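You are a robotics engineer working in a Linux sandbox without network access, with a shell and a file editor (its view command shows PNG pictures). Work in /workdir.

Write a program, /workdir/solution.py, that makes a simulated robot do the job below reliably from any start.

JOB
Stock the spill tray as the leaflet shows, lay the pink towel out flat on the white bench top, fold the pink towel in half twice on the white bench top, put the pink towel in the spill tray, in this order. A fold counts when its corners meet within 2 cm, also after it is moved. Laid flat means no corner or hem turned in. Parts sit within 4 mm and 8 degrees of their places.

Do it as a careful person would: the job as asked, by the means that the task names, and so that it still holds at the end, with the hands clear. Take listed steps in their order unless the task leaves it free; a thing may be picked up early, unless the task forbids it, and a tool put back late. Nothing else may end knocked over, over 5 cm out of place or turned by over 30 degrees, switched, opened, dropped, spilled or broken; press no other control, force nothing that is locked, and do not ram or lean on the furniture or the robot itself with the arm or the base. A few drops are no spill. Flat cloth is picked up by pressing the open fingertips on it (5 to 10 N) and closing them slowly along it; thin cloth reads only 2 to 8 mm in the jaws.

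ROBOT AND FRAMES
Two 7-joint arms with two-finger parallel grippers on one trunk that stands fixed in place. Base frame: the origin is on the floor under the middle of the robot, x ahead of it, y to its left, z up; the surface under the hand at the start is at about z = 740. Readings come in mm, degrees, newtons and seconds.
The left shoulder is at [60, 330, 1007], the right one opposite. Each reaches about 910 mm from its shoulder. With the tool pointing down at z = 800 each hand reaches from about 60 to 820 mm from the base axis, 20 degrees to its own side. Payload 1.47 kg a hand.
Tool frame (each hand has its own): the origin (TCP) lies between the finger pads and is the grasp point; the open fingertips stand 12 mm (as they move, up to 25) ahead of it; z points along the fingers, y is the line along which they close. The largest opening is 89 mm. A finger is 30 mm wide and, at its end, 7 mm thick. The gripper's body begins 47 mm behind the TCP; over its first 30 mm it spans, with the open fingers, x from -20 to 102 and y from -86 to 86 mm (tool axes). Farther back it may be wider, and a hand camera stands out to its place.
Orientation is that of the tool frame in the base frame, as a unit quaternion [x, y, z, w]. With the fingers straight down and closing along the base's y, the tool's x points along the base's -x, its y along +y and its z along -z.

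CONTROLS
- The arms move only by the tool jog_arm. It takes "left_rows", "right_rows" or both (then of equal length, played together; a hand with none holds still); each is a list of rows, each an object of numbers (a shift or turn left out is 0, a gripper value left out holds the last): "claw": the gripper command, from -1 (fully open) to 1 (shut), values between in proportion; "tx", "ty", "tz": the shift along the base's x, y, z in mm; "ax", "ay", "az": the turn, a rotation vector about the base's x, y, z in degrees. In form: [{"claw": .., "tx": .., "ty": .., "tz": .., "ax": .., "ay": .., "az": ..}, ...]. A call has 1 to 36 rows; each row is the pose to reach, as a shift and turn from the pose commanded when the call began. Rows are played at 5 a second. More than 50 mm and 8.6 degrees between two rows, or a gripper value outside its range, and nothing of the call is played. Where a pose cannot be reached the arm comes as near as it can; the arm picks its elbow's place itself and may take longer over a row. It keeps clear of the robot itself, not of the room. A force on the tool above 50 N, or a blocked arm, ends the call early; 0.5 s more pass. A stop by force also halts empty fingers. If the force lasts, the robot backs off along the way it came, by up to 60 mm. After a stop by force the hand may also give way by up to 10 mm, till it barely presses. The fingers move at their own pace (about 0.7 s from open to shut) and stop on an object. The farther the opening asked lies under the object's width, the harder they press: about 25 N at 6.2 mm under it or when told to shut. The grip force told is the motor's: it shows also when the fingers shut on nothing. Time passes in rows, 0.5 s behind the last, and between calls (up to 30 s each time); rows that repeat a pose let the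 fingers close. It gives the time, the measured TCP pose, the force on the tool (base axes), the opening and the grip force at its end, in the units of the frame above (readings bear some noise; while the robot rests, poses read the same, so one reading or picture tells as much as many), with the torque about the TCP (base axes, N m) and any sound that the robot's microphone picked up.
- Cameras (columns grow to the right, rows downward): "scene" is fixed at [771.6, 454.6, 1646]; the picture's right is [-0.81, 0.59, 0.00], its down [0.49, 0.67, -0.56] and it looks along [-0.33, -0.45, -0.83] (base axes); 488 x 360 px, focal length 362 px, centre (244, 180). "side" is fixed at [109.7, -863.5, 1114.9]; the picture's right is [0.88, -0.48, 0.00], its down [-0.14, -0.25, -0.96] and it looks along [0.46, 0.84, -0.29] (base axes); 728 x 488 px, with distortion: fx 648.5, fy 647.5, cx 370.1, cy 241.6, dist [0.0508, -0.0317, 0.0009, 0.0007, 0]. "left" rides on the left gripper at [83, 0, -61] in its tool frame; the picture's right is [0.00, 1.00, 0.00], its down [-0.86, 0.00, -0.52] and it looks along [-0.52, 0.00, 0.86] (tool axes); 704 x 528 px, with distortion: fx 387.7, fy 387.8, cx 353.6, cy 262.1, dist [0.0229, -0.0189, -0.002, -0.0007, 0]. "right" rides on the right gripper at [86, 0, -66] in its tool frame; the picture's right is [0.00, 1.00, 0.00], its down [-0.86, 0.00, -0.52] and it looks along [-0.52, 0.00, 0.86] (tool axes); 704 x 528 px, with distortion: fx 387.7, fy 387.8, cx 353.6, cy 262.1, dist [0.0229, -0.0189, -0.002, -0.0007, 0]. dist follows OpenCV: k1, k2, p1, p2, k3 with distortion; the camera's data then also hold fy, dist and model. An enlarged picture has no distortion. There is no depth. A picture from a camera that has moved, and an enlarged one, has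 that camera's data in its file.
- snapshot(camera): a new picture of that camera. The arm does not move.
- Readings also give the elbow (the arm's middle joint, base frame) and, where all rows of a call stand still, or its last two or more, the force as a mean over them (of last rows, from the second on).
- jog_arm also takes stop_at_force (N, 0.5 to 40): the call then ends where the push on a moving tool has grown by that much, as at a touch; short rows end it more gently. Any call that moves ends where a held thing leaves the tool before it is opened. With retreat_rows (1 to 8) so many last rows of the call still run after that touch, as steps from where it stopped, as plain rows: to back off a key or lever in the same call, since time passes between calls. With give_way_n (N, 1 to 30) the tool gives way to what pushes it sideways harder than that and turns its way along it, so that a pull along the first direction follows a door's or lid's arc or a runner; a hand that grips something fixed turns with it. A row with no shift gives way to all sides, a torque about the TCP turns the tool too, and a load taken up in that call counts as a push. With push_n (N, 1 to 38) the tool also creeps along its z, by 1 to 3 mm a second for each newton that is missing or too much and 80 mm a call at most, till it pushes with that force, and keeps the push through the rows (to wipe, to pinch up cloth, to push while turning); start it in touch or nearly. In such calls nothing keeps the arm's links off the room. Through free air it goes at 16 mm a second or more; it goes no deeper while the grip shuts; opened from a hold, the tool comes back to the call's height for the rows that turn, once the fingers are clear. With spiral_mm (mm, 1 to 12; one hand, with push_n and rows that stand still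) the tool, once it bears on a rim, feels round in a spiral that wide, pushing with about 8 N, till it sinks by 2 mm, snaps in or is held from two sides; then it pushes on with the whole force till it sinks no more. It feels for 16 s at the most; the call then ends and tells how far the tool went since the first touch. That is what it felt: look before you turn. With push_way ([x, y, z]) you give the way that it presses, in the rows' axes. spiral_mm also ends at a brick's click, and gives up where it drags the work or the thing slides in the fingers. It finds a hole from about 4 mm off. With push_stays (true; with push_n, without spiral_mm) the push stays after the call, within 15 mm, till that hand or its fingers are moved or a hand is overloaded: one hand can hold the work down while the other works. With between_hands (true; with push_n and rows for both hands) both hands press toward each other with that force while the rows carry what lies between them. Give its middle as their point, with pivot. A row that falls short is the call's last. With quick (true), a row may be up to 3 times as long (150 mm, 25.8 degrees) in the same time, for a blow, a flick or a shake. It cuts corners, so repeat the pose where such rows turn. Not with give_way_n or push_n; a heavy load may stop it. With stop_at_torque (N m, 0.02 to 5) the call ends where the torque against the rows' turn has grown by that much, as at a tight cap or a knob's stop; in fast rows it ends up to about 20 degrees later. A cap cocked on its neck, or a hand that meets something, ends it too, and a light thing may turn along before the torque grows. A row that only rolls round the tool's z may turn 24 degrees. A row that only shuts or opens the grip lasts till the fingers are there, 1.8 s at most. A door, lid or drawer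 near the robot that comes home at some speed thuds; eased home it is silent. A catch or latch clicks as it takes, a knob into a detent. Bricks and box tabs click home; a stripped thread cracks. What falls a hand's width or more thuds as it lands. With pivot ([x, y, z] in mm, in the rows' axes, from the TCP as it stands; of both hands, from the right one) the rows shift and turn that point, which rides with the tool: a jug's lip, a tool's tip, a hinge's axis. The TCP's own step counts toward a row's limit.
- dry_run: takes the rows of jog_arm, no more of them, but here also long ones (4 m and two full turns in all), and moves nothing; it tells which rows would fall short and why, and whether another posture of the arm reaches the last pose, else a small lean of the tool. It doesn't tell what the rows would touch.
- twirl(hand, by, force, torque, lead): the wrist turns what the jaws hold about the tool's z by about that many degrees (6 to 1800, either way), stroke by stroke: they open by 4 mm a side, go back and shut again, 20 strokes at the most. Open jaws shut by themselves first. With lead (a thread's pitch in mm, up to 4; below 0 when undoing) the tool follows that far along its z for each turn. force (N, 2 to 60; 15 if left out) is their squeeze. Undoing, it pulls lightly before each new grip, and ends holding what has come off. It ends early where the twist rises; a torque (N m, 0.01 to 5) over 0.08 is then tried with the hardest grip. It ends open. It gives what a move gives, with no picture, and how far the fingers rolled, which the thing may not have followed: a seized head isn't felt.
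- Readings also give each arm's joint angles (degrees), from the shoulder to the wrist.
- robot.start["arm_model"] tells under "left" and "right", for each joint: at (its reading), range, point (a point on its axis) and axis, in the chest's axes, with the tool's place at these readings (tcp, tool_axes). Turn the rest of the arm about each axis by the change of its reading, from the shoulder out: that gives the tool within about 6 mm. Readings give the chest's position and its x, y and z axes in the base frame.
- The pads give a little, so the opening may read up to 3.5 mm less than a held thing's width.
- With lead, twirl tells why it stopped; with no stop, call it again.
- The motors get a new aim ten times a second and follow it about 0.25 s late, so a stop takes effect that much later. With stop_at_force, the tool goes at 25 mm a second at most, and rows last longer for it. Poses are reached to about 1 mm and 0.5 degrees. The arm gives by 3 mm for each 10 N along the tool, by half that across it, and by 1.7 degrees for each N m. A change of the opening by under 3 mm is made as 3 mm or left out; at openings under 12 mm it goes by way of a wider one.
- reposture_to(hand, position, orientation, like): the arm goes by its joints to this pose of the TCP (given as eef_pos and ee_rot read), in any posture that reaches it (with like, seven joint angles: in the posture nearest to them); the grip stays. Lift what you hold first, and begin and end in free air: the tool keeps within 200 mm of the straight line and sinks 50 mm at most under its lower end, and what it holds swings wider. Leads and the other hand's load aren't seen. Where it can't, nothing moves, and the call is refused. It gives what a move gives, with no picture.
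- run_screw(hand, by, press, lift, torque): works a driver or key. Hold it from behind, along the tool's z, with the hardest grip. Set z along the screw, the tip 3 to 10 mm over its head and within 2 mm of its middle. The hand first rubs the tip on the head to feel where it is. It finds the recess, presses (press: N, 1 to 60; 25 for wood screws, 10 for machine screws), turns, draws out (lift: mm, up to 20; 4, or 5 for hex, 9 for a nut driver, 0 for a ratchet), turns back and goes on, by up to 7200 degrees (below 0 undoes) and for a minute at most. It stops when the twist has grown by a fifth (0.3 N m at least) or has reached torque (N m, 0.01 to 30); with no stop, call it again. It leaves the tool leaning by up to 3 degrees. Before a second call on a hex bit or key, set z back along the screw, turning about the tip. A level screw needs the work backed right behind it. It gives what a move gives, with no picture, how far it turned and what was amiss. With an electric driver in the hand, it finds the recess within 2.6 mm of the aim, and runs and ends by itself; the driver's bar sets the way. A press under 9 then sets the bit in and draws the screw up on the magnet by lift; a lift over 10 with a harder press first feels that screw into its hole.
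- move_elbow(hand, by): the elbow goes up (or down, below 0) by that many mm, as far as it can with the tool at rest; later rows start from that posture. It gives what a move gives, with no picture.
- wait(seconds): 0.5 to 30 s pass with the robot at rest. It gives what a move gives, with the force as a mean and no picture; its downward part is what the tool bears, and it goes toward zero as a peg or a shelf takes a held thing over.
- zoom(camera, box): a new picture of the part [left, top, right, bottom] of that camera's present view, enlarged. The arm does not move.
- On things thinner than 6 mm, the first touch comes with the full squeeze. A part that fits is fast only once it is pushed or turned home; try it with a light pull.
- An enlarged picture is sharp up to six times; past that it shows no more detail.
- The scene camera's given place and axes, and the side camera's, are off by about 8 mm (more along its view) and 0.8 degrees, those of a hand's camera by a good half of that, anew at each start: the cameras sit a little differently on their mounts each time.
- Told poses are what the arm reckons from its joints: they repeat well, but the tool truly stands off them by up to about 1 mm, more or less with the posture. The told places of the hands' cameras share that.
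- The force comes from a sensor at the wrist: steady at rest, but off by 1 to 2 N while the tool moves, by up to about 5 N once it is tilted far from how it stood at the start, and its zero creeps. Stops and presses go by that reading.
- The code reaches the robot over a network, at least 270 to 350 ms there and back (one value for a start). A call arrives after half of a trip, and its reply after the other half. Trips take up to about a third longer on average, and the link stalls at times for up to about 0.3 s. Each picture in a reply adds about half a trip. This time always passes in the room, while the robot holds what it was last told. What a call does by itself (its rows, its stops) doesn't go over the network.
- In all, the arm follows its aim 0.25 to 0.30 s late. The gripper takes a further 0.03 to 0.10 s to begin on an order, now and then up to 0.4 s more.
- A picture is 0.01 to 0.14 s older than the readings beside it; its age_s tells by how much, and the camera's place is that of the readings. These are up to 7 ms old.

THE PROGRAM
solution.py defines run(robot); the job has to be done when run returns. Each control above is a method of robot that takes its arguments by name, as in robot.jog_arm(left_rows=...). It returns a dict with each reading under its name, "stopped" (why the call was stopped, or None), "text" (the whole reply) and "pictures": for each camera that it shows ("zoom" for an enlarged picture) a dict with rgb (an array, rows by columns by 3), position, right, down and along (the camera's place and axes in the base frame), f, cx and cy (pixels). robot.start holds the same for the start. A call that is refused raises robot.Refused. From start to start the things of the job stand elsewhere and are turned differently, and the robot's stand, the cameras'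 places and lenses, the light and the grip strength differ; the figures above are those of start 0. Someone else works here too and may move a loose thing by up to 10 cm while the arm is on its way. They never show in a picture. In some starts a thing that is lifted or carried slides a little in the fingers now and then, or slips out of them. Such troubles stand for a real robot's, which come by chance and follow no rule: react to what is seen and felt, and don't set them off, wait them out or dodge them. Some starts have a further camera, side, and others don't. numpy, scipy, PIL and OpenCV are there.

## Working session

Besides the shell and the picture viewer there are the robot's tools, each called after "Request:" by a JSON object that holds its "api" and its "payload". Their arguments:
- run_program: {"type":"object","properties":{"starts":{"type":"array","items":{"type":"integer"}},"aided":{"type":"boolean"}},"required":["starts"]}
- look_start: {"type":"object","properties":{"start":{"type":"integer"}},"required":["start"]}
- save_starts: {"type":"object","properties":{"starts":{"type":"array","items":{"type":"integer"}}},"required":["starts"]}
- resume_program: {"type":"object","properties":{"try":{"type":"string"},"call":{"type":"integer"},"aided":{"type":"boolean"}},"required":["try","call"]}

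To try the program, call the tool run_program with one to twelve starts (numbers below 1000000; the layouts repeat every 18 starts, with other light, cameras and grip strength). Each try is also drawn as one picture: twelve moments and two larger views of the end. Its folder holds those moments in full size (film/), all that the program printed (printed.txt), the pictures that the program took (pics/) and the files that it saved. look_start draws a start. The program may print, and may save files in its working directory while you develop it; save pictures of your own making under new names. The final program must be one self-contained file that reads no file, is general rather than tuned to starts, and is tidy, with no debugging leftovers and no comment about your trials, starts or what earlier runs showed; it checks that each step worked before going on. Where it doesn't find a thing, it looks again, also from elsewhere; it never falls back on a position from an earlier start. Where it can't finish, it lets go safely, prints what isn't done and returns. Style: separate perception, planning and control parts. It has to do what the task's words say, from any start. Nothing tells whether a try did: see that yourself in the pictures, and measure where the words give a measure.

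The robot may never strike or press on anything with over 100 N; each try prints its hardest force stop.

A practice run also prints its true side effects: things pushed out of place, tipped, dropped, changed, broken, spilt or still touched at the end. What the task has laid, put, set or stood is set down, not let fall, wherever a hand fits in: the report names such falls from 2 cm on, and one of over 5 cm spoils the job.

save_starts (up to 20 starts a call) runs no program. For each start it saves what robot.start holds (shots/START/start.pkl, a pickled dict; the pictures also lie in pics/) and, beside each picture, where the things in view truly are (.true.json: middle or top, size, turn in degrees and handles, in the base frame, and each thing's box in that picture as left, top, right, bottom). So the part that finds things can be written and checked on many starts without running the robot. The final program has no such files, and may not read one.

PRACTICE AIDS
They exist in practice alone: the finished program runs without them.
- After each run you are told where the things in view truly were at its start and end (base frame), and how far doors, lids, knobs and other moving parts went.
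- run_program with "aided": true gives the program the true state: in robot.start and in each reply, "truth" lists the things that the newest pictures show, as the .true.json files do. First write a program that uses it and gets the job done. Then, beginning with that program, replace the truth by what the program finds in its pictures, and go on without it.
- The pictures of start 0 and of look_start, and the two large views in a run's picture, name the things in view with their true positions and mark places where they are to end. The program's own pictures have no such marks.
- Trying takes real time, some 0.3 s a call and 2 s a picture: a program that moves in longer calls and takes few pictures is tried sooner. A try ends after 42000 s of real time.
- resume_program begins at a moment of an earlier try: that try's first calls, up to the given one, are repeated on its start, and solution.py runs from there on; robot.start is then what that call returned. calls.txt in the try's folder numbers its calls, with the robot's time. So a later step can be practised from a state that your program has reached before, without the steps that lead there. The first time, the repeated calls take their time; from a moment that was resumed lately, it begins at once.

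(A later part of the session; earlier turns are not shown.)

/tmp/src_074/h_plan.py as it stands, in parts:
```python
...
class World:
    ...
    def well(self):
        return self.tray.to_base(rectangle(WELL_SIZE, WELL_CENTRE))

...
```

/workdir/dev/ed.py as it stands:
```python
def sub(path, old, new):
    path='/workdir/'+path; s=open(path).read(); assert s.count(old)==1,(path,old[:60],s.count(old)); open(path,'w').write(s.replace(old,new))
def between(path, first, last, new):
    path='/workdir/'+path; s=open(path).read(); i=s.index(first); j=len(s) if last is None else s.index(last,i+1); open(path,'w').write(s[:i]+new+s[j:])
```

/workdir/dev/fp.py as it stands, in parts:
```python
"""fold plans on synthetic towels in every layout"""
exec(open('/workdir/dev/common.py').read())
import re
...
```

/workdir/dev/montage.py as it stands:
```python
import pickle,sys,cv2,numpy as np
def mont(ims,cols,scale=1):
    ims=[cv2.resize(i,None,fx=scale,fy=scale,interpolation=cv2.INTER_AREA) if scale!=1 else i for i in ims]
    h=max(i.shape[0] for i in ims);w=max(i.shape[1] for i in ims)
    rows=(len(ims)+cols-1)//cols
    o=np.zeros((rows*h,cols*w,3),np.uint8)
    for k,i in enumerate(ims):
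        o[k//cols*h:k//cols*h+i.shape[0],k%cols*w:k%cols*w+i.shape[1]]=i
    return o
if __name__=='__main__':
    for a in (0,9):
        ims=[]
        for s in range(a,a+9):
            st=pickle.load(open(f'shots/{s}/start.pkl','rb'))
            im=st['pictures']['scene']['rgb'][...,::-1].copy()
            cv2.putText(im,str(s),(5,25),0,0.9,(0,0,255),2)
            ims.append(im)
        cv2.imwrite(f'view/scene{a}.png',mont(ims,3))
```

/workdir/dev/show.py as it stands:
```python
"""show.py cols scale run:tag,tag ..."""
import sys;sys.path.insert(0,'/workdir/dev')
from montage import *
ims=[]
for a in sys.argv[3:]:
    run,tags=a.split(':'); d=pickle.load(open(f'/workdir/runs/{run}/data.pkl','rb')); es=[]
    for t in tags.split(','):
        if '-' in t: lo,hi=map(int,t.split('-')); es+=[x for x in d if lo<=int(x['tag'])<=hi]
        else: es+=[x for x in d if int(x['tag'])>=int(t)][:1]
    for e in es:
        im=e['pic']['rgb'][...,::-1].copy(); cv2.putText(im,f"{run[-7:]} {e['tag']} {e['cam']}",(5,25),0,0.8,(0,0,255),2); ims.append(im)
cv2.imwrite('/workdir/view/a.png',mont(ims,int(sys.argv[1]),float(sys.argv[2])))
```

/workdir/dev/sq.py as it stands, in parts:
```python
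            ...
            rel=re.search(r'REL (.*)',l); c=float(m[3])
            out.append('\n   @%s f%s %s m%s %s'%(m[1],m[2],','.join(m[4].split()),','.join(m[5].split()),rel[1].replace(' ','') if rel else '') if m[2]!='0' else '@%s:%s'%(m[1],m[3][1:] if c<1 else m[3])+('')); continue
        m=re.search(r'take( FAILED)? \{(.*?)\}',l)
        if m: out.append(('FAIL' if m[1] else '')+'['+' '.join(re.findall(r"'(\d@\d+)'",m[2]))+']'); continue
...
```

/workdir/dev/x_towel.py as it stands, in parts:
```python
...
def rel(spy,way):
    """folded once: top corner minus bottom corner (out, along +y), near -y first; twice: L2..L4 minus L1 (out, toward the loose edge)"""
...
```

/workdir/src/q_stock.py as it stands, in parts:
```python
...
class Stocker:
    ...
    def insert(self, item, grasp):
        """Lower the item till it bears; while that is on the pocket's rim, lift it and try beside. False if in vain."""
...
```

Request:
{"api": "run_program", "payload": {"starts": [36,37,38,39,40,41,42,43,44,45,46,47], "aided": true}}

```text
start 36: the program ran to its end; ended at 1940 s after 785 calls; force stops 0; side effects: none; picture: runs/082_start36/film.png
truly, at the start (base frame, mm): spill tray middle [490.0, -303.0, 756.0], turned -81.0 degrees; disinfectant bottle middle [702.0, 285.0, 796.0], turned -88.0 degrees; absorbent shaker middle [304.0, 374.0, 785.0], turned -3.0 degrees; glove pack middle [615.0, 338.0, 782.0], turned 157.0 degrees; waste bag roll middle [610.0, 0.0, 787.0], turned -9.0 degrees; wipe pack middle [514.0, 270.0, 777.0], turned 22.0 degrees; pink towel middle [468.0, 81.0, 760.0], its own corners [[483.0, 97.0, 743.0], [551.0, -11.0, 743.0], [387.0, -33.0, 743.0], [435.0, 246.0, 743.0]], 34% lying open; white bench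 top top [628.0, -30.0, 740.0], turned -90.0 degrees; spill tray top [456.0, -308.0, 744.0], turned -81.0 degrees
truly, at the end (base frame, mm): spill tray middle [490.0, -303.0, 756.0], turned -81.0 degrees; disinfectant bottle middle [571.0, -192.0, 800.0], turned 116.0 degrees; absorbent shaker middle [580.0, -247.0, 789.0], turned -159.0 degrees; glove pack middle [588.0, -295.0, 786.0], turned -81.0 degrees; waste bag roll middle [595.0, -336.0, 791.0], turned -135.0 degrees; wipe pack middle [602.0, -383.0, 781.0], turned -171.0 degrees; pink towel middle [392.0, 240.0, 747.0], its own corners [[520.0, 200.0, 743.0], [312.0, 402.0, 742.0], [547.0, 301.0, 747.0], [336.0, 5.0, 755.0]], 56% lying open; white bench top top [628.0, -30.0, 740.0], turned -90.0 degrees; spill tray top [456.0, -308.0, 744.0], turned -81.0 degrees

start 37: the program ran to its end; ended at 1832 s after 788 calls; force stops 0; side effects: none; picture: runs/082_start37/film.png
truly, at the start (base frame, mm): spill tray middle [484.0, -271.0, 756.0], turned 16.0 degrees; disinfectant bottle middle [358.0, 153.0, 796.0], turned -14.0 degrees; absorbent shaker middle [449.0, 480.0, 785.0], turned -115.0 degrees; glove pack middle [440.0, 267.0, 782.0], turned 145.0 degrees; waste bag roll middle [531.0, 184.0, 787.0], turned 37.0 degrees; wipe pack middle [663.0, 102.0, 777.0], turned -154.0 degrees; pink towel middle [420.0, -36.0, 759.0], its own corners [[440.0, -5.0, 743.0], [484.0, -128.0, 743.0], [335.0, -146.0, 743.0], [368.0, 123.0, 743.0]], 35% lying open; white bench top top [628.0, -80.0, 740.0], turned -90.0 degrees; spill tray top [494.0, -304.0, 744.0], turned 16.0 degrees; leaflet middle [862.0, -176.0, 873.0], turned -88.0 degrees
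truly, at the end (base frame, mm): spill tray middle [484.0, -271.0, 756.0], turned 16.0 degrees; disinfectant bottle middle [364.0, -203.0, 800.0], turned -88.0 degrees; absorbent shaker middle [419.0, -188.0, 789.0], turned -129.0 degrees; glove pack middle [466.0, -175.0, 786.0], turned 16.0 degrees; waste bag roll middle [505.0, -164.0, 791.0], turned -6.0 degrees; wipe pack middle [550.0, -149.0, 781.0], turned -164.0 degrees; pink towel middle [518.0, 81.0, 744.0], its own corners [[321.0, 206.0, 744.0], [697.0, 218.0, 749.0], [694.0, -47.0, 762.0], [353.0, -71.0, 743.0]], 95% lying open; white bench top top [628.0, -80.0, 740.0], turned -90.0 degrees; spill tray top [494.0, -304.0, 744.0], turned 16.0 degrees; leaflet middle [862.0, -176.0, 873.0], turned -88.0 degrees; reagent jar cap middle [898.0, 530.0, 837.0], turned -75.0 degrees; reagent jar middle [898.0, 530.0, 791.0], turned -75.0 degrees

start 38: the program ran to its end; ended at 1937 s after 806 calls; force stops 0; side effects: none; picture: runs/082_start38/film.png
truly, at the start (base frame, mm): spill tray middle [429.0, -270.0, 756.0], turned 54.0 degrees; disinfectant bottle middle [503.0, 354.0, 796.0], turned -141.0 degrees; absorbent shaker middle [464.0, 249.0, 785.0], turned 12.0 degrees; glove pack middle [371.0, 421.0, 782.0], turned -113.0 degrees; waste bag roll middle [417.0, 346.0, 787.0], turned -64.0 degrees; wipe pack middle [677.0, 159.0, 777.0], turned -98.0 degrees; pink towel middle [420.0, 26.0, 761.0], its own corners [[448.0, 39.0, 743.0], [465.0, -98.0, 743.0], [296.0, -46.0, 743.0], [453.0, 50.0, 806.0]], 30% lying open; white bench top top [578.0, -80.0, 740.0], turned -90.0 degrees; spill tray top [457.0, -290.0, 744.0], turned 54.0 degrees; leaflet middle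 [740.0, -155.0, 873.0], turned -89.0 degrees
truly, at the end (base frame, mm): spill tray middle [429.0, -270.0, 756.0], turned 54.0 degrees; disinfectant bottle middle [293.0, -290.0, 800.0], turned -161.0 degrees; absorbent shaker middle [326.0, -245.0, 789.0], turned -8.0 degrees; glove pack middle [355.0, -205.0, 786.0], turned 54.0 degrees; waste bag roll middle [380.0, -172.0, 791.0], turned -84.0 degrees; wipe pack middle [407.0, -134.0, 781.0], turned -126.0 degrees; pink towel middle [416.0, 177.0, 750.0], its own corners [[379.0, 394.0, 746.0], [479.0, 125.0, 743.0], [397.0, 66.0, 743.0], [303.0, 183.0, 743.0]], 44% lying open; white bench top top [578.0, -80.0, 740.0], turned -90.0 degrees; spill tray top [457.0, -290.0, 744.0], turned 54.0 degrees

start 39: the program ran to its end; ended at 1870 s after 747 calls; force stops 0; side effects: none; picture: runs/082_start39/film.png
truly, at the start (base frame, mm): spill tray middle [477.0, -353.0, 756.0], turned -91.0 degrees; disinfectant bottle middle [304.0, 134.0, 796.0], turned -58.0 degrees; absorbent shaker middle [432.0, 260.0, 785.0], turned -72.0 degrees; glove pack middle [598.0, 238.0, 782.0], turned -166.0 degrees; waste bag roll middle [513.0, 22.0, 787.0], turned 0.0 degrees; wipe pack middle [591.0, -93.0, 777.0], turned -55.0 degrees; pink towel middle [350.0, -32.0, 760.0], its own corners [[371.0, -8.0, 743.0], [414.0, -140.0, 743.0], [258.0, -130.0, 746.0], [331.0, 135.0, 761.0]], 34% lying open; white bench top top [578.0, -130.0, 740.0], turned -90.0 degrees; spill tray top [442.0, -353.0, 744.0], turned -91.0 degrees; leaflet middle [770.0, -295.0, 873.0], turned -96.0 degrees
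truly, at the end (base frame, mm): spill tray middle [477.0, -353.0, 756.0], turned -91.0 degrees; disinfectant bottle middle [576.0, -257.0, 800.0], turned 92.0 degrees; absorbent shaker middle [576.0, -313.0, 789.0], turned 138.0 degrees; glove pack middle [574.0, -363.0, 786.0], turned 89.0 degrees; waste bag roll middle [574.0, -405.0, 791.0], turned -135.0 degrees; wipe pack middle [574.0, -451.0, 781.0], turned 179.0 degrees; pink towel middle [422.0, 216.0, 749.0], its own corners [[381.0, 76.0, 748.0], [424.0, 434.0, 767.0], [269.0, 282.0, 743.0], [376.0, 38.0, 743.0]], 51% lying open; white bench top top [578.0, -130.0, 740.0], turned -90.0 degrees; spill tray top [442.0, -353.0, 744.0], turned -91.0 degrees; reagent jar cap middle [848.0, 480.0, 837.0], turned -75.0 degrees

start 40: the program ran to its end; ended at 1846 s after 788 calls; force stops 0; side effects: none; picture: runs/082_start40/film.png
truly, at the start (base frame, mm): spill tray middle [388.0, -199.0, 756.0], turned -179.0 degrees; disinfectant bottle middle [307.0, 213.0, 796.0], turned -99.0 degrees; absorbent shaker middle [555.0, 251.0, 785.0], turned 101.0 degrees; glove pack middle [404.0, 327.0, 782.0], turned 59.0 degrees; waste bag roll middle [578.0, 158.0, 787.0], turned -79.0 degrees; wipe pack middle [603.0, 422.0, 777.0], turned 69.0 degrees; pink towel middle [388.0, 94.0, 758.0], its own corners [[414.0, 114.0, 743.0], [454.0, -22.0, 743.0], [296.0, -16.0, 743.0], [369.0, 263.0, 743.0]], 38% lying open; white bench top top [578.0, -30.0, 740.0], turned -90.0 degrees; spill tray top [388.0, -164.0, 744.0], turned -179.0 degrees; leaflet middle [737.0, -85.0, 873.0], turned -92.0 degrees
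truly, at the end (base frame, mm): spill tray middle [388.0, -199.0, 756.0], turned -179.0 degrees; disinfectant bottle middle [488.0, -295.0, 800.0], turned -173.0 degrees; absorbent shaker middle [432.0, -297.0, 789.0], turned 56.0 degrees; glove pack middle [382.0, -297.0, 786.0], turned 1.0 degrees; waste bag roll middle [340.0, -298.0, 791.0], turned -123.0 degrees; wipe pack middle [293.0, -299.0, 781.0], turned 1.0 degrees; pink towel middle [413.0, 266.0, 751.0], its own corners [[477.0, 158.0, 743.0], [417.0, 473.0, 759.0], [362.0, 228.0, 763.0], [308.0, 182.0, 747.0]], 37% lying open; white bench top top [578.0, -30.0, 740.0], turned -90.0 degrees; spill tray top [388.0, -164.0, 744.0], turned -179.0 degrees

start 41: the program ran to its end; ended at 1832 s after 744 calls; force stops 0; side effects: none; picture: runs/082_start41/film.png
truly, at the start (base frame, mm): spill tray middle [544.0, -403.0, 756.0], turned 38.0 degrees; disinfectant bottle middle [695.0, 284.0, 796.0], turned -37.0 degrees; absorbent shaker middle [441.0, 190.0, 785.0], turned 105.0 degrees; glove pack middle [758.0, 162.0, 782.0], turned -99.0 degrees; waste bag roll middle [746.0, -96.0, 787.0], turned 18.0 degrees; wipe pack middle [499.0, -160.0, 777.0], turned 79.0 degrees; pink towel middle [468.0, 37.0, 761.0], its own corners [[481.0, 65.0, 743.0], [559.0, -49.0, 743.0], [397.0, -85.0, 743.0], [471.0, 85.0, 805.0]], 29% lying open; white bench top top [678.0, -130.0, 740.0], turned -90.0 degrees; spill tray top [565.0, -430.0, 744.0], turned 38.0 degrees
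truly, at the end (base frame, mm): spill tray middle [544.0, -403.0, 756.0], turned 38.0 degrees; disinfectant bottle middle [408.0, -386.0, 800.0], turned -24.0 degrees; absorbent shaker middle [452.0, -352.0, 789.0], turned 53.0 degrees; glove pack middle [490.0, -321.0, 786.0], turned -142.0 degrees; waste bag roll middle [523.0, -295.0, 791.0], turned 26.0 degrees; wipe pack middle [560.0, -265.0, 781.0], turned 38.0 degrees; pink towel middle [573.0, -429.0, 756.0], its own corners [[692.0, -432.0, 754.0], [684.0, -421.0, 762.0], [672.0, -431.0, 765.0], [689.0, -431.0, 747.0]], 27% lying open; white bench top top [678.0, -130.0, 740.0], turned -90.0 degrees; spill tray top [565.0, -430.0, 744.0], turned 38.0 degrees

start 42: the program ran to its end; ended at 1836 s after 771 calls; force stops 0; side effects: none; picture: runs/082_start42/film.png
truly, at the start (base frame, mm): spill tray middle [459.0, -249.0, 756.0], turned 113.0 degrees; disinfectant bottle middle [452.0, 320.0, 796.0], turned -176.0 degrees; absorbent shaker middle [687.0, 292.0, 785.0], turned 66.0 degrees; glove pack middle [488.0, 69.0, 782.0], turned 42.0 degrees; waste bag roll middle [359.0, 245.0, 787.0], turned -103.0 degrees; wipe pack middle [509.0, -20.0, 777.0], turned -80.0 degrees; pink towel middle [352.0, 43.0, 759.0], its own corners [[378.0, 67.0, 743.0], [414.0, -67.0, 743.0], [264.0, -63.0, 743.0], [337.0, 101.0, 777.0]], 33% lying open; white bench top top [578.0, -80.0, 740.0], turned -90.0 degrees; spill tray top [491.0, -235.0, 744.0], turned 113.0 degrees; leaflet middle [750.0, -210.0, 873.0], turned -91.0 degrees
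truly, at the end (base frame, mm): spill tray middle [459.0, -249.0, 756.0], turned 113.0 degrees; disinfectant bottle middle [406.0, -376.0, 800.0], turned -122.0 degrees; absorbent shaker middle [385.0, -327.0, 789.0], turned 118.0 degrees; glove pack middle [366.0, -280.0, 786.0], turned 113.0 degrees; waste bag roll middle [350.0, -242.0, 791.0], turned -65.0 degrees; wipe pack middle [332.0, -199.0, 781.0], turned -66.0 degrees; pink towel middle [469.0, 147.0, 746.0], its own corners [[275.0, 254.0, 743.0], [640.0, 260.0, 755.0], [665.0, 45.0, 747.0], [334.0, 182.0, 748.0]], 67% lying open; white bench top top [578.0, -80.0, 740.0], turned -90.0 degrees; spill tray top [491.0, -235.0, 744.0], turned 113.0 degrees; leaflet middle [750.0, -210.0, 873.0], turned -91.0 degrees; reagent jar cap middle [848.0, 530.0, 837.0], turned -75.0 degrees; reagent jar middle [848.0, 530.0, 791.0], turned -75.0 degrees

start 43: the program ran to its end; ended at 1882 s after 822 calls; force stops 0; side effects: spill towel on the floor; picture: runs/082_start43/film.png
truly, at the start (base frame, mm): spill tray middle [535.0, -371.0, 756.0], turned 117.0 degrees; disinfectant bottle middle [429.0, 226.0, 796.0], turned 31.0 degrees; absorbent shaker middle [671.0, 198.0, 785.0], turned -61.0 degrees; glove pack middle [837.0, 176.0, 782.0], turned -168.0 degrees; waste bag roll middle [572.0, -154.0, 787.0], turned -56.0 degrees; wipe pack middle [577.0, 311.0, 777.0], turned -154.0 degrees; pink towel middle [522.0, 19.0, 760.0], its own corners [[540.0, 43.0, 743.0], [610.0, -70.0, 743.0], [456.0, -109.0, 743.0], [522.0, 76.0, 806.0]], 33% lying open; white bench top top [678.0, -130.0, 740.0], turned -90.0 degrees; spill tray top [565.0, -355.0, 744.0], turned 117.0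 degrees
truly, at the end (base frame, mm): spill tray middle [535.0, -371.0, 756.0], turned 117.0 degrees; disinfectant bottle middle [491.0, -503.0, 800.0], turned 88.0 degrees; absorbent shaker middle [466.0, -451.0, 789.0], turned -23.0 degrees; glove pack middle [443.0, -408.0, 786.0], turned -63.0 degrees; waste bag roll middle [424.0, -370.0, 791.0], turned -44.0 degrees; wipe pack middle [402.0, -330.0, 781.0], turned -63.0 degrees; pink towel middle [237.0, -60.0, 43.0], its own corners [[415.0, -38.0, 3.0], [205.0, 3.0, 81.0], [172.0, -18.0, 92.0], [339.0, -149.0, 3.0]], 34% lying open; white bench top top [678.0, -130.0, 740.0], turned -90.0 degrees; spill tray top [565.0, -355.0, 744.0], turned 117.0 degrees

start 44: the program ran to its end; ended at 1908 s after 812 calls; force stops 0; side effects: none; picture: runs/082_start44/film.png
truly, at the start (base frame, mm): spill tray middle [554.0, -505.0, 756.0], turned -27.0 degrees; disinfectant bottle middle [822.0, 118.0, 796.0], turned 69.0 degrees; absorbent shaker middle [655.0, 259.0, 785.0], turned 141.0 degrees; glove pack middle [398.0, 232.0, 782.0], turned 106.0 degrees; waste bag roll middle [607.0, 342.0, 787.0], turned 57.0 degrees; wipe pack middle [687.0, 168.0, 777.0], turned 147.0 degrees; pink towel middle [465.0, -22.0, 759.0], its own corners [[483.0, -9.0, 743.0], [546.0, -127.0, 743.0], [380.0, -135.0, 743.0], [472.0, 124.0, 743.0]], 36% lying open; white bench top top [678.0, -130.0, 740.0], turned -90.0 degrees; spill tray top [538.0, -536.0, 744.0], turned -27.0 degrees
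truly, at the end (base frame, mm): spill tray middle [554.0, -505.0, 756.0], turned -27.0 degrees; disinfectant bottle middle [515.0, -374.0, 800.0], turned 11.0 degrees; absorbent shaker middle [564.0, -399.0, 789.0], turned 83.0 degrees; glove pack middle [606.0, -421.0, 786.0], turned -27.0 degrees; waste bag roll middle [645.0, -440.0, 791.0], turned -31.0 degrees; wipe pack middle [685.0, -461.0, 781.0], turned 62.0 degrees; pink towel middle [449.0, 217.0, 747.0], its own corners [[394.0, -24.0, 746.0], [521.0, 293.0, 744.0], [391.0, 456.0, 755.0], [523.0, 151.0, 744.0]], 54% lying open; white bench top top [678.0, -130.0, 740.0], turned -90.0 degrees; spill tray top [539.0, -536.0, 744.0], turned -27.0 degrees

start 45: the program ran to its end; ended at 1877 s after 769 calls; force stops 0; side effects: none; picture: runs/082_start45/film.png
truly, at the start (base frame, mm): spill tray middle [578.0, -310.0, 756.0], turned 1.0 degrees; disinfectant bottle middle [434.0, 280.0, 796.0], turned -34.0 degrees; absorbent shaker middle [378.0, 50.0, 785.0], turned -171.0 degrees; glove pack middle [555.0, 99.0, 782.0], turned -133.0 degrees; waste bag roll middle [645.0, -96.0, 787.0], turned 115.0 degrees; wipe pack middle [609.0, 207.0, 777.0], turned -59.0 degrees; pink towel middle [479.0, -63.0, 760.0], its own corners [[503.0, -28.0, 743.0], [553.0, -155.0, 743.0], [384.0, -170.0, 743.0], [480.0, -6.0, 794.0]], 30% lying open; white bench top top [678.0, -180.0, 740.0], turned -90.0 degrees; spill tray top [578.0, -345.0, 744.0], turned 1.0 degrees
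truly, at the end (base frame, mm): spill tray middle [578.0, -310.0, 756.0], turned 1.0 degrees; disinfectant bottle middle [480.0, -214.0, 800.0], turned -93.0 degrees; absorbent shaker middle [534.0, -213.0, 789.0], turned 70.0 degrees; glove pack middle [585.0, -212.0, 786.0], turned -179.0 degrees; waste bag roll middle [627.0, -212.0, 791.0], turned 85.0 degrees; wipe pack middle [673.0, -210.0, 781.0], turned -90.0 degrees; pink towel middle [511.0, 85.0, 743.0], its own corners [[697.0, 217.0, 745.0], [325.0, 222.0, 744.0], [335.0, -57.0, 743.0], [700.0, -49.0, 743.0]], 97% lying open; white bench top top [678.0, -180.0, 740.0], turned -90.0 degrees; spill tray top [578.0, -345.0, 744.0], turned 1.0 degrees; leaflet middle [896.0, -265.0, 873.0], turned -84.0 degrees

start 46: the program ran to its end; ended at 1926 s after 806 calls; force stops 0; side effects: none; picture: runs/082_start46/film.png
truly, at the start (base frame, mm): spill tray middle [552.0, -402.0, 756.0], turned 26.0 degrees; disinfectant bottle middle [763.0, 202.0, 796.0], turned -31.0 degrees; absorbent shaker middle [660.0, 171.0, 785.0], turned 12.0 degrees; glove pack middle [433.0, 369.0, 782.0], turned -27.0 degrees; waste bag roll middle [824.0, 286.0, 787.0], turned -118.0 degrees; wipe pack middle [688.0, 39.0, 777.0], turned -21.0 degrees; pink towel middle [449.0, -66.0, 760.0], its own corners [[476.0, -41.0, 743.0], [507.0, -177.0, 743.0], [361.0, -170.0, 743.0], [433.0, -14.0, 794.0]], 32% lying open; white bench top top [678.0, -130.0, 740.0], turned -90.0 degrees; spill tray top [566.0, -433.0, 744.0], turned 26.0 degrees
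truly, at the end (base frame, mm): spill tray middle [552.0, -402.0, 756.0], turned 26.0 degrees; disinfectant bottle middle [423.0, -354.0, 800.0], turned -65.0 degrees; absorbent shaker middle [472.0, -332.0, 789.0], turned -22.0 degrees; glove pack middle [518.0, -309.0, 786.0], turned -155.0 degrees; waste bag roll middle [555.0, -292.0, 791.0], turned -152.0 degrees; wipe pack middle [597.0, -272.0, 781.0], turned -65.0 degrees; pink towel middle [434.0, 213.0, 746.0], its own corners [[373.0, -25.0, 753.0], [578.0, 268.0, 743.0], [387.0, 453.0, 743.0], [490.0, 167.0, 743.0]], 58% lying open; white bench top top [678.0, -130.0, 740.0], turned -90.0 degrees; spill tray top [566.0, -433.0, 744.0], turned 26.0 degrees

start 47: the program ran to its end; ended at 1870 s after 775 calls; force stops 2, the hardest at 251 N; side effects: none; picture: runs/082_start47/film.png
truly, at the start (base frame, mm): spill tray middle [464.0, -403.0, 756.0], turned -169.0 degrees; disinfectant bottle middle [457.0, 301.0, 796.0], turned 32.0 degrees; absorbent shaker middle [670.0, 161.0, 785.0], turned 103.0 degrees; glove pack middle [444.0, 178.0, 782.0], turned 90.0 degrees; waste bag roll middle [262.0, 197.0, 787.0], turned 137.0 degrees; wipe pack middle [628.0, -170.0, 777.0], turned 75.0 degrees; pink towel middle [339.0, 33.0, 761.0], its own corners [[352.0, 64.0, 743.0], [411.0, -63.0, 743.0], [251.0, -76.0, 743.0], [391.0, 77.0, 787.0]], 28% lying open; white bench top top [578.0, -80.0, 740.0], turned -90.0 degrees; spill tray top [457.0, -369.0, 744.0], turned -169.0 degrees; leaflet middle [767.0, -200.0, 873.0], turned -89.0 degrees
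truly, at the end (base frame, mm): spill tray middle [464.0, -403.0, 756.0], turned -169.0 degrees; disinfectant bottle middle [577.0, -481.0, 800.0], turned -32.0 degrees; absorbent shaker middle [523.0, -491.0, 789.0], turned 62.0 degrees; glove pack middle [475.0, -501.0, 786.0], turned 11.0 degrees; waste bag roll middle [433.0, -509.0, 791.0], turned -107.0 degrees; wipe pack middle [389.0, -518.0, 781.0], turned 101.0 degrees; pink towel middle [511.0, 211.0, 743.0], its own corners [[650.0, 400.0, 750.0], [651.0, 30.0, 748.0], [378.0, 21.0, 743.0], [383.0, 399.0, 743.0]], 98% lying open; white bench top top [578.0, -80.0, 740.0], turned -90.0 degrees; spill tray top [457.0, -369.0, 744.0], turned -169.0 degrees; reagent jar cap middle [848.0, 530.0, 837.0], turned -75.0 degrees; reagent jar middle [848.0, 530.0, 791.0], turned -75.0 degrees; leaflet middle [774.0, -201.0, 873.0], turned -91.0 degrees
```

```bash
cd /workdir; python - <<'EOF'
import sys; sys.path.insert(0,'/workdir/dev')
from ed import *
sub('dev/sq.py',"""'\\n   @%s f%s %s m%s %s'%(m[1],m[2],','.join(m[4].split()),','.join(m[5].split()),rel[1].replace(' ','') if rel else '')""","""'\\n   @%s f%s %s %s'%(m[1],m[2],','.join(m[4].split()),re.sub(r'z\\[.*?\\]|well.*| ',lambda m:'W' if m[0][0]=='w' else '',rel[1]).replace('],[','|').replace('[[','').replace(']]',' ') if rel else '')""")
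sub('dev/sq.py',"""re.sub(r"[' ]|\\.0\\b",'',l""","""re.sub(r"[' :,]|\\.0\\b",'',l""")
EOF
python dev/sq.py '082_*'
```

```text
36: @202:.34 [1@20 2@18] s222+ @225:1.00 {a6g30flat0lean38back1} NO PLAN 0 [1@19 2@18] s245+ @245:1.02 {a6g25flat1lean38back0} NO PLAN 0 [1@16 2@16] s244+ @265:1.02 {a0g25flat1lean48back1} NO PLAN 0 [1@18 2@15] s247+ @285:1.02 {a6g25flat0lean48back1} NO PLAN 0 [1@17 2@16] s247+ @305:1.02 {a6g25flat1lean38back0} NO PLAN 0 [1@17 2@16] s246+ @325:1.02 {a10g25flat1lean38back1} NO PLAN 0 [1@17 2@16] s242+ @345:1.02 {a6g30flat1lean38back1} NO PLAN 0 [0@16] T @366:.35 [0@19] T @387:.49 [0@18 2@16] s433- @421:.54 [1@19 2@17] s240+ @441:1.01 {a6g25flat1lean38back0} NO PLAN 0 [1@16 2@16] s237+ @462:1.02 {a6g25flat1lean38back1} NO PLAN 0 [1@17 2@16] s244+ @482:1.02 {a0g30flat0lean48back1} NO PLAN 0 [1@19 2@17] s246+ @502:1.02 {a6g25flat0lean38back0} NO PLAN 0 [1@19 2@15] s246+ @522:1.02 {a0g30flat1lean48back1} NO PLAN 0 [0@15] T @543:.35 [0@21] T @564:.41 [0@18] T @585:.45 [0@17 2@16] s442- @618:.60 [1@19 2@20] s240+ @638:1.01 {a10g25flat0lean38back0} NO PLAN 0 [1@15 2@17] s242+ @658:1.02 {a10g30flat0lean38back0} NO PLAN 0 [1@16 2@17] s247+ @678:1.02 {a10g30flat1lean48back1} NO PLAN 0 [1@16 2@16] s246+ @698:1.02 {a0g25flat0lean48back0} NO PLAN 0 [1@16 2@17] s246+ @718:1.01 {a6g30flat0lean48back0} NO PLAN 0 [0@16] T @739:.44 [0@17 3@17] s241- @760:.86 [1@25 3@16] s415-
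37: @212:.35 [3@19] T @233:.72 [3@19 1@17] s442- @268:.57 [2@20 1@9] s242+ @288:1.01 {a6g25flat0lean48back0} NO PLAN 0 [2@20 1@19] s241+ @309:1.02 {a0g30flat1lean48back1} NO PLAN 0 [2@19 0@17] s442+ @344:.59 [3@20 0@10] s242+ @365:.77 [2@15] T @386:.36 [2@17 0@40] s406- @417:.57 [2@26 3@19] s325+ @437:.93 [3@18 0@17] s241+ @457:1.02 {a10g25flat1lean38back0} NO PLAN 0 [3@20 0@18] s238+ @477:1.02 {a10g25flat1lean38back0} NO PLAN 0 [3@20 0@19] s241+ @497:1.02 {a0g25flat1lean48back1} NO PLAN 0 [3@20 0@18] s243+ @517:1.02 {a10g30flat0lean38back0} NO PLAN 0 [2@15] T @538:.38 [2@10 0@20] s442- @573:.51 [1@19 0@17] s297+ @595:.48 [2@20 0@14] s424- @628:.53 [1@20 0@12] s301+ @650:.49 [1@20] T @671:.36 [2@21] T @694:.24 [0@21] T @715:.44 [3@19 2@18] s329+ @738:.40 [0@18 2@18] s442- @773:.56 [1@18 2@18] s222+
38: @217:.31 [2@18] T @238:.49 [2@10 0@17] s442- @273:.45 [3@19 0@13] s238+ @293:.91 [3@18 0@16] s242+ @313:1.00 {a10g25flat0lean38back0} NO PLAN 0 [3@17 0@16] s241+ @333:1.02 [3@19 0@19] s238+ @353:1.03 [3@18 0@15] s243+ @373:1.02 {a0g30flat0lean38back0} NO PLAN 0 [2@16] T @396:.44 [1@18] T @419:.31 [1@16] T @440:.52 [1@23 3@58] s406+ @471:.58 [2@19 0@19] s442+ @520:.59 [3@19 0@11] s242+ @540:.99 [3@19 0@21] s237+ @560:1.02 [3@19 0@17] s242+ @580:1.02 [2@16] T @603:.39 [1@12] T @624:.40 [0@15] T @645:.43 [0@3 2@17] s447- @687:.61 [1@20 2@17] s241+ @707:1.02 [1@17 2@17] s243+ @727:1.02 [1@16 2@16] s245+ @747:1.02 [1@15 2@16] s247+ @767:1.02 [1@16 2@19] s245+ @787:1.02 [0@14] T
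39: @181:.35 [1@19] T @202:.51 [1@20 0@21] s312+ @224:.82 [0@19 3@17] s235+ @244:1.02 {a6g25flat1lean38back0} NO PLAN 0 [0@19 3@17] s242+ @264:1.02 {a0g25flat0lean48back1} NO PLAN 0 [0@18 3@16] s245+ @284:1.03 {a10g25flat0lean48back0} NO PLAN 0 [0@17 3@16] s244+ @304:1.03 {a10g30flat1lean48back1} NO PLAN 0 [0@17 3@18] s243+ @324:1.03 {a0g30flat0lean48back0} NO PLAN 0 [2@18] T @345:.43 [1@17] T @366:.31 [0@18] T @387:.41 [2@14] T @408:.42 [3@19] T @429:.46 [2@15 1@19] s196+ @449:.94 [2@18 3@15] s343- @471:1.02 {a10g25flat1lean38back0} [2@52 3@50] 
   @490 f1 372,136,379,126 -54,17|-71,7  REJECTED 1 [1@52 3@30] s298+ @512:1.01 [3@18 0@18] s241+ @532:1.03 {a10g30flat1lean48back0} NO PLAN 0 [3@18 0@17] s242+ @552:1.03 {a6g25flat0lean38back0} NO PLAN 0 [3@20 0@18] s239+ @572:1.03 {a0g30flat0lean38back0} NO PLAN 0 [2@13] T @593:.41 [2@15 0@16] s433- @627:.60 [3@18 0@11] s243+ @647:.94 [3@17 0@16] s238+ @667:.91 [3@17 0@19] s245+ @688:.98 [3@18 0@18] s244+ @709:.98 [3@17 0@16] s243+ @729:.97 [1@18] T
40: @213:.39 [2@18] T @234:.39 [0@16] T @255:.40 [2@17] T @276:.39 [2@4 0@16] s442- @309:.58 [3@17 0@18] s243+ @329:.99 [3@17 0@17] s248+ @350:1.01 {a0g25flat0lean38back0} NO PLAN 0 [3@18 1@18] s442+ @385:.58 [2@18 1@11] s241+ @405:1.00 {a0g25flat0lean38back0} NO PLAN 0 [3@15] T @428:.44 [3@17 1@17] s442- @463:.59 [2@18 1@19] s241+ @483:1.02 {a0g25flat1lean48back0} NO PLAN 0 [2@17 0@17] s433+ @517:.59 [3@17 0@12] LOSTl @545:.35 [1@15] T @568:.27 [3@59] T @589:.40 [1@22 0@16] s243+ @616:.59 [2@17 0@17] s442- @651:.61 [3@18 0@19] s239+ @671:1.01 {a0g30flat0lean38back0} NO PLAN 0 [3@19 1@17] s442+ @706:.58 [2@18 1@9] s240+ @726:1.00 {a6g25flat0lean48back1} NO PLAN 0 [3@16] T @749:.48 [3@20] T @770:.49 [1@9] T
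41: @169:.30 [2@19] T @190:.43 [2@8 0@14] s424- @223:.43 [2@20 3@20] s325+ @243:.83 [3@19 0@16] s240+ @263:1.02 {a6g25flat0lean48back1} NO PLAN 0 [3@19 0@20] s242+ @283:1.02 {a6g25flat1lean48back1} NO PLAN 0 [2@17 1@16] s247- @304:.73 [0@18] T @325:.47 [0@18 1@20] s334+ @346:.95 [1@17 2@14] s243+ @366:1.02 {a10g30flat0lean48back0} NO PLAN 0 [1@16 3@15] s442- @401:.60 [0@18 3@8] s244+ @421:1.01 {a10g30flat1lean48back0} NO PLAN 0 [0@18 3@20] s241+ @441:1.02 {a0g30flat0lean48back0} NO PLAN 0 [0@18 2@15] s442+ @476:.59 [0@13] T @497:.57 [1@20 2@17] s201+ @521:.51 [1@19] T @542:.28 [3@124] T @565:.23 [0@17] T @586:.32 [1@13 2@25] s202+ @609:.32 [1@71 2@25] s210+ @630:.64 [3@97 1@15] s349+ @655:.52 [0@7 1@17] s332- @676:1.00 {a6g30flat1lean48back0} [0@51 1@48] 
   @695 f1 367,131,377,144 13,8|-2,8  [1@23 2@109] 
   @714 f2 175,137,192,136 7,-2|16,-16|5,-26 max26
42: @162:.33 [2@17] T @183:.44 [2@9] T @206:.47 [3@19 0@19] s207+ @227:.93 [3@17 1@17] s442+ @262:.59 [2@19 1@12] s241+ @282:1.01 {a6g30flat1lean48back1} NO PLAN 0 [2@18 1@17] s244+ @302:1.02 {a10g30flat0lean48back0} NO PLAN 0 [3@18 0@16] s246- @323:.87 [3@17 0@16] s243- @343:.91 [0@17] T @364:.42 [2@16] T @385:.35 [2@7 3@13] s334- @413:.84 [0@18 3@15] s243+ @433:1.02 {a10g30flat1lean38back0} NO PLAN 0 [0@16 2@18] s442+ @468:.59 [1@19 2@12] s233+ @488:.75 [1@17 2@15] s243+ @509:1.01 {a0g25flat1lean48back0} NO PLAN 0 [3@17] T @530:.48 [1@36] T @551:.52 [2@20 0@17] s442+ @586:.59 [3@19 0@21] s238+ @606:1.02 {a6g30flat1lean48back1} NO PLAN 0 [2@18 1@15] s245- @626:.90 [2@18 1@16] s238- @646:.92 [3@10 1@17] s424- @679:.54 [2@18 1@13] s242+ @700:1.00 {a6g30flat1lean48back1} NO PLAN 0 [0@17] T @721:.46 [0@12 2@17] s442- @756:.58 [1@18 2@5] s201+
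43: @191:.34 [2@17] T @212:.43 [0@17] T @233:.46 [0@4 2@25] s424- @266:.36 [0@10 2@17] s433- @300:.40 [0@19 1@21] s323+ @320:.95 [1@17 2@16] s243+ @340:1.01 [1@14 2@19] s242+ @360:1.02 {a10g25flat1lean48back1} NO PLAN 0 [2@17] T @383:.53 FAIL[1@21] @396:.53 [3@21] T @417:.39 [3@14 0@37] s234- @437:.64 [2@20 1@32] s243+ @458:.87 [2@22 3@16] s350- @481:1.01 [1@18 0@21] s334+ @502:1.02 {a6g25flat0lean38back0} [2@50 3@48] 
   @521 f1 379,133,372,133 -65,8|-64,3  [0@21 3@54] 
   @540 f2 174,140,175,146 5,-1|20,-41|3,-20 max45 REJECTED 2 [3@85] T @561:.49 [0@80 1@117] s342- @583:.51 [3@112 1@116] s342- @605:.51 miss FAIL[3@99 1@96] @623:.51 miss FAIL[3@100 1@96] @641:.51 miss FAIL[0@48] @654:.51 miss FAIL[0@102] @667:.51 miss FAIL[0@49] @680:.51 miss FAIL[0@103] @693:.51 miss FAIL[0@49] @706:.51 miss FAIL[0@49] @719:.51 miss FAIL[0@103] @732:.51 miss FAIL[0@48] @745:.51 miss FAIL[0@48] @758:.51 miss FAIL[0@49] @771:.51 miss FAIL[0@49] @784:.51 miss FAIL[0@48] @797:.51 [1@99] T <run_path>.Trouble: the towel was not found
44: @194:.37 [3@18 1@22] s447+ @241:.56 [3@19 2@21] s329+ @264:.50 [2@18 1@12] s245+ @284:1.01 [2@17 1@20] s241+ @304:1.02 {a6g25flat1lean38back0} NO PLAN 0 [2@18 0@16] s442+ @339:.59 [2@20] T @360:.53 [1@17 0@13] s340+ @382:1.01 {a6g25flat0lean38back1} [2@50 3@48] 
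   @401 f1 371,135,379,132 -66,11|-58,4  [0@18 3@51] 
   @420 f2 176,128,178,139 6,-51|-32,-67|-21,-1 max74 
   @453 f2 180,127,189,126 6,-54|-37,-57|-26,8 max69W [3@29] T @485:.38 [2@37] T @506:.54 [2@20 3@18] s338+ @530:.51 [1@93 3@90] s302- @553:.55 [2@18 0@20] LOST @580:.43 [1@15 3@40] s442- @613:.57 [2@18 3@30] s342+ @637:.54 [2@17 3@12] s334+ @658:.92 [1@18 0@14] s338- @680:.94 [3@19 0@14] s245+ @700:1.02 {a10g30flat1lean38back0} NO PLAN 0 [2@16] T @721:.62 [2@22 0@17] s415- @751:.59 [2@19 0@17] s442- @784:.57 [2@19 0@19] s442-
45: @162:.31 [2@13] T @183:.37 [2@16] T @204:.34 [2@25 0@17] s424- @237:.47 @249:.47 @261:.47 [3@21 0@12] s233+ @281:.78 [2@12] T @302:.44 [2@17 0@20] s433- @334:.60 [3@22 0@20] s242+ @354:.96 [2@16 1@16] s246- @375:.82 [2@17 1@17] s247- @396:.83 [2@16 1@16] s246- @417:.76 [1@11] T @438:.53 [1@13 2@18] s239- @459:.77 [0@22 3@19] s256+ LOSTr @491:.47 [0@24 1@17] s333+ @513:.79 [1@21 2@18] LOSTl @532:.78 [1@22 2@16] s233+ @552:1.02 {a6g30flat0lean38back1} NO PLAN 0 [1@20 2@20] s238+ @572:1.02 {a6g25flat1lean48back0} NO PLAN 0 [1@20 2@20] s240+ @592:1.02 {a6g30flat0lean48back0} NO PLAN 0 [3@18] T @613:.43 [1@12] T @634:.44 [1@22 0@19] s324+ @656:.62 [2@22] T @677:.35 [1@24] T @698:.45 [1@26] T @719:.52 [1@26 3@16] s433+ @753:.51 [0@20 3@19] s220+
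46: @221:.32 [2@17] T @242:.49 [2@4 3@11] s346- @265:.89 [0@20 3@19] s239+ @285:1.02 [0@20 3@17] s238+ @305:1.02 {a10g25flat1lean48back0} NO PLAN 0 [1@17 2@19] s242- @325:.74 [0@20 3@17] s238+ @345:1.02 {a10g30flat1lean48back0} NO PLAN 0 [0@20 2@18] s442+ @380:.59 [0@18] T @401:.52 [0@17 2@19] s442- @434:.56 [1@21 2@13] s233+ @454:.97 [1@18 2@17] s240+ @474:1.02 {a6g25flat1lean48back1} NO PLAN 0 [1@18 2@17] s239+ @494:1.02 {a0g25flat0lean38back0} NO PLAN 0 [1@18 2@18] s238+ @514:1.02 {a0g30flat1lean48back0} NO PLAN 0 [1@18 2@18] s240+ @534:1.02 {a0g25flat1lean38back1} NO PLAN 0 [3@19] T @555:.38 [0@16] T @576:.41 [0@7 2@16] s442- @611:.59 [0@22 1@18] s356+ @635:1.02 {a10g30flat0lean48back0} [3@54 2@49] 
   @654 f1 368,135,385,124 -63,9|-72,8  REJECTED 1 [0@53 2@43] s292+ @674:1.01 {a10g30flat0lean48back1} [0@50 1@49] 
   @693 f1 379,125,373,136 -60,13|-67,5  REJECTED 1 [3@53 1@38] s300+ @714:.88 [2@15] T @735:.37 [1@25 0@28] s198+ @757:.34 [2@22] T @778:.47 [2@24 0@19] s442-
47: @178:.29 [1@21 2@19] LOST @195:.31 [1@77] T @216:.39 [2@55] T @237:.41 [2@57] T @258:.48 [2@25 0@17] s433+ @292:.60 [1@20 0@10] s342+ @314:.97 [1@19 0@15] s334+ @335:1.01 {a6g30flat1lean38back1} [2@50 3@43] 
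   @354 f1 376,135,372,135 -65,9|-59,2  [0@29 3@59] 
   @383 f2 169,129,180,139 5,-44|-15,-69|-7,-9 max70 
   @417 f2 186,126,179,125 12,-69|-11,-86|-10,-13 max86W [3@141] T @449:.30 [1@10] T @470:.43 [0@12] T @491:.43 [0@15 2@15] s442+ @526:.62 [1@21 2@20] s248+ @546:1.03 {a0g25flat0lean48back0} NO PLAN 0 [0@18 3@16] s248- @566:.82 [1@20 2@19] s245+ @586:1.03 {a0g30flat1lean38back1} NO PLAN 0 [1@17 2@16] s248+ @606:1.03 {a6g30flat0lean48back1} NO PLAN 0 [0@14] T @627:.46 [0@19] T @648:.46 [0@18] T @669:.45 [0@19 2@18] s424- @702:.30 [0@19 2@18] s442- @737:.43 [0@23 1@19] s320+ @759:.94 [0@19 1@17] s333+
```

```bash
cd /workdir && for s in 39 44 46 41; do grep -B1 -A2 "follow_edge" runs/082_start$s/log.txt | head -4| cut -c1-170; done; grep -n -B3 -A3 "stopped" runs/082_start47/log.txt | grep -A100 -B4 -i "force\|blocked" | sed 's/cover.*mid/mid/; s/dbt.*//' | cut -c1-200 | head -24; echo; grep "^  \[\(605\|61\|62\|64\|79\|80\|81\)" runs/082_start43/log.txt | sed 's/dbt.*//' | cut -c1-200; python dev/show.py 4 0.45 082_start39:482,490 082_start44:401 082_start46:654 082_start43:605,641,797,801
```

```text
  [479] take {'left': '2@52', 'right': '3@50'} {'l': 4.3, 'r': 4.3}
  [482 t1154] follow_edge ({'l': [-61.0, 7.0], 'r': [-66.0, 8.0]}, "{'l':[[22,34,0],[-132,31,113]],'r':[[20,-55,0],[-123,-49,108]]}")
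  [483] before release {'l':[[27,36,0],[-45,43,15]],'r':[[19,-53,0],[-44,-42,13]]} [ 0.  2. -1.]
  [485] after release {'l':[[27,36,0],[-44,43,20]],'r':[[18,-53,0],[-36,-36,19]]}
  [390] take {'left': '2@50', 'right': '3@48'} {'l': 4.4, 'r': 4.4}
  [393 t876] follow_edge ({'l': [-133.0, 6.0], 'r': [-133.0, 2.0]}, "{'l':[[18,38,0],[-129,37,111]],'r':[[23,-49,1],[-131,-42,105]]}")
  [394] before release {'l':[[18,40,0],[-43,42,16]],'r':[[23,-51,1],[-45,-39,13]]} [0. 0. 0.]
  [396] after release {'l':[[18,40,0],[-40,44,17]],'r':[[23,-51,1],[-43,-40,19]]}
  [643] take {'left': '3@54', 'right': '2@49'} {'l': 4.5, 'r': 4.5}
  [646 t1520] follow_edge ({'l': [-150.0, 14.0], 'r': [-147.0, 14.0]}, "{'l':[[25,38,0],[-122,36,106]],'r':[[21,-52,5],[-130,-51,111]]}")
  [647] before release {'l':[[29,38,0],[-44,46,12]],'r':[[19,-51,5],[-44,-42,13]]} [-1. -0.  0.]
  [649] after release {'l':[[29,38,0],[-43,46,18]],'r':[[19,-51,5],[-44,-42,17]]}
  [684] take {'left': '0@51', 'right': '1@48'} {'l': 8.2, 'r': 5.9}
  [687 t1679] follow_edge ({'l': [-111.0, -2.0], 'r': [-116.0, -0.0]}, "{'l':[[29,39,0],[-107,44,111]],'r':[[23,-50,1],[-123,-36,104]]}")
  [688] before release {'l':[[35,34,0],[-24,43,11]],'r':[[23,-49,1],[-49,-35,12]]} [0. 3. 1.]
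  [690] after release {'l':[[35,34,0],[33,42,7]],'r':[[23,-47,1],[36,-39,3]]}
10-  [31 t60] measure ('left', 'disinfec', '[ 0.6 -1.4  0. ] 0.0 up | z740 tilt0')
11-  [33 t63] measure ('left', 'disinfec', '[-0.1 -1.1  0. ] 0.0 up | z740 tilt0')
12-  [38 t73] take ('left', True, 'lean', 0, False)
13:  [40] stopped: stopped in row 12 (left hand): the force on the tool changed by as much as was asked; the 
14-  [42 t83] relay [ 1.1 -0.5  0. ] 0.0 up | z740 tilt0
15-  [47 t94] measure ('right', 'disinfec', '[-0.8  0.2  0. ] 0.0 up | z740 tilt0')
16-  [49 t97] measure ('right', 'disinfec', '[-0.8  0.7  0. ] 0.0 up | z740 tilt0')
--
18-  [57 t119] fit_tray 1.0
19-  [57 t119] refine_tray [0.  0.6] 0.4 z740 tilt0
20-  [59 t121] as_held (array([0., 0., 0.]), 'true', (array([ 0.1, -0.6,  0.8]), 0))
21:  [61] stopped: stopped in row 17 (right hand): the force on the tool changed by as much as was asked; the
22-  [61 t127] insert (True, array([-0.2, -0.5,  0.7]))
23-  [65 t132] measure ('right', 'disinfec', None)
24-STOCKED disinfectant bottle [0.6 1.  0. ] 0.0 up | z744 tilt0 132.6 65
25-  [70 t144] measure ('left', 'absorben', '[-0.6 -1.2  0. ] 0.0 up | z740 tilt0')
26-  [72 t147] measure ('left', 'absorben', '[-0.6 -1.2  0. ] 0.0 up | z740 tilt0')
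27-  [77 t157] take ('left', True, 'lean', 0, False)
28:  [79] stopped: stopped in row 13 (left hand): the force on the tool changed by as much as was asked; the 
29-  [81 t167] relay [ 1.1 -0.5  0. ] 0.0 up | z740 tilt0
30-  [86 t177] measure ('right', 'absorben', '[-0.1  1.1  0. ] 0.0 up | z740 tilt0')
31-  [88 t180] measure ('right', 'absorben', '[-0.8  0.5  0. ] 0.0 up | z740 tilt0')
32-  [93 t190] take ('right', True, 'lean', 0, True)
33:  [94] stopped: stopped in row 12 (right hand): the held thing left the tool; the commanded pose is now th

  [62 t121] take ('left', True, 'lean', 0, False)
  [64] stopped: stopped in row 13 (left hand): the force on the tool changed by as much as was asked; the 
  [605 t1399] observe f0 cover 0.51 mid [455 210] ang 0 sides [372 134 374 140] mis [142  21   6] 
  [612] press {'l': (0.8, np.float64(771.6), np.float64(4.47)), 'r': (6.5, np.float64(771.2), np.float64(5.09))}
  [615] take FAILED {'left': '3@99', 'right': '1@96'} {'left': array([418., 366., 880.]), 'right': array([414.,  59., 878.])}
  [621 t1443] recover 
  [623 t1446] observe f0 cover 0.51 mid [454 209] ang 0 sides [373 133 367 140] mis [143  20   6] 
  [641 t1490] observe f0 cover 0.51 mid [455 209] ang 0 sides [371 133 365 143] mis [143  19   7] 
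  [645] press {'l': (0.0, np.float64(772.2), np.float64(1.26))}
  [648] take FAILED {'left': '0@48'} {'left': array([480., 362., 882.])}
  [791] take FAILED {'left': '0@48'} {'left': array([481., 363., 882.])}
  [795 t1816] recover 
  [797 t1818] observe f0 cover 0.51 mid [455 210] ang 0 sides [371 137 368 142] mis [139  17   7] 
  [801] press {'l': (3.2, np.float64(772.1), np.float64(4.51))}
  [802] take {'left': '1@99'} {'l': 3.2}
  [809] stopped: stopped in row 1 (left hand): the held thing left the tool; the commanded pose is now the 
  [811 t1858] shake_out 
```

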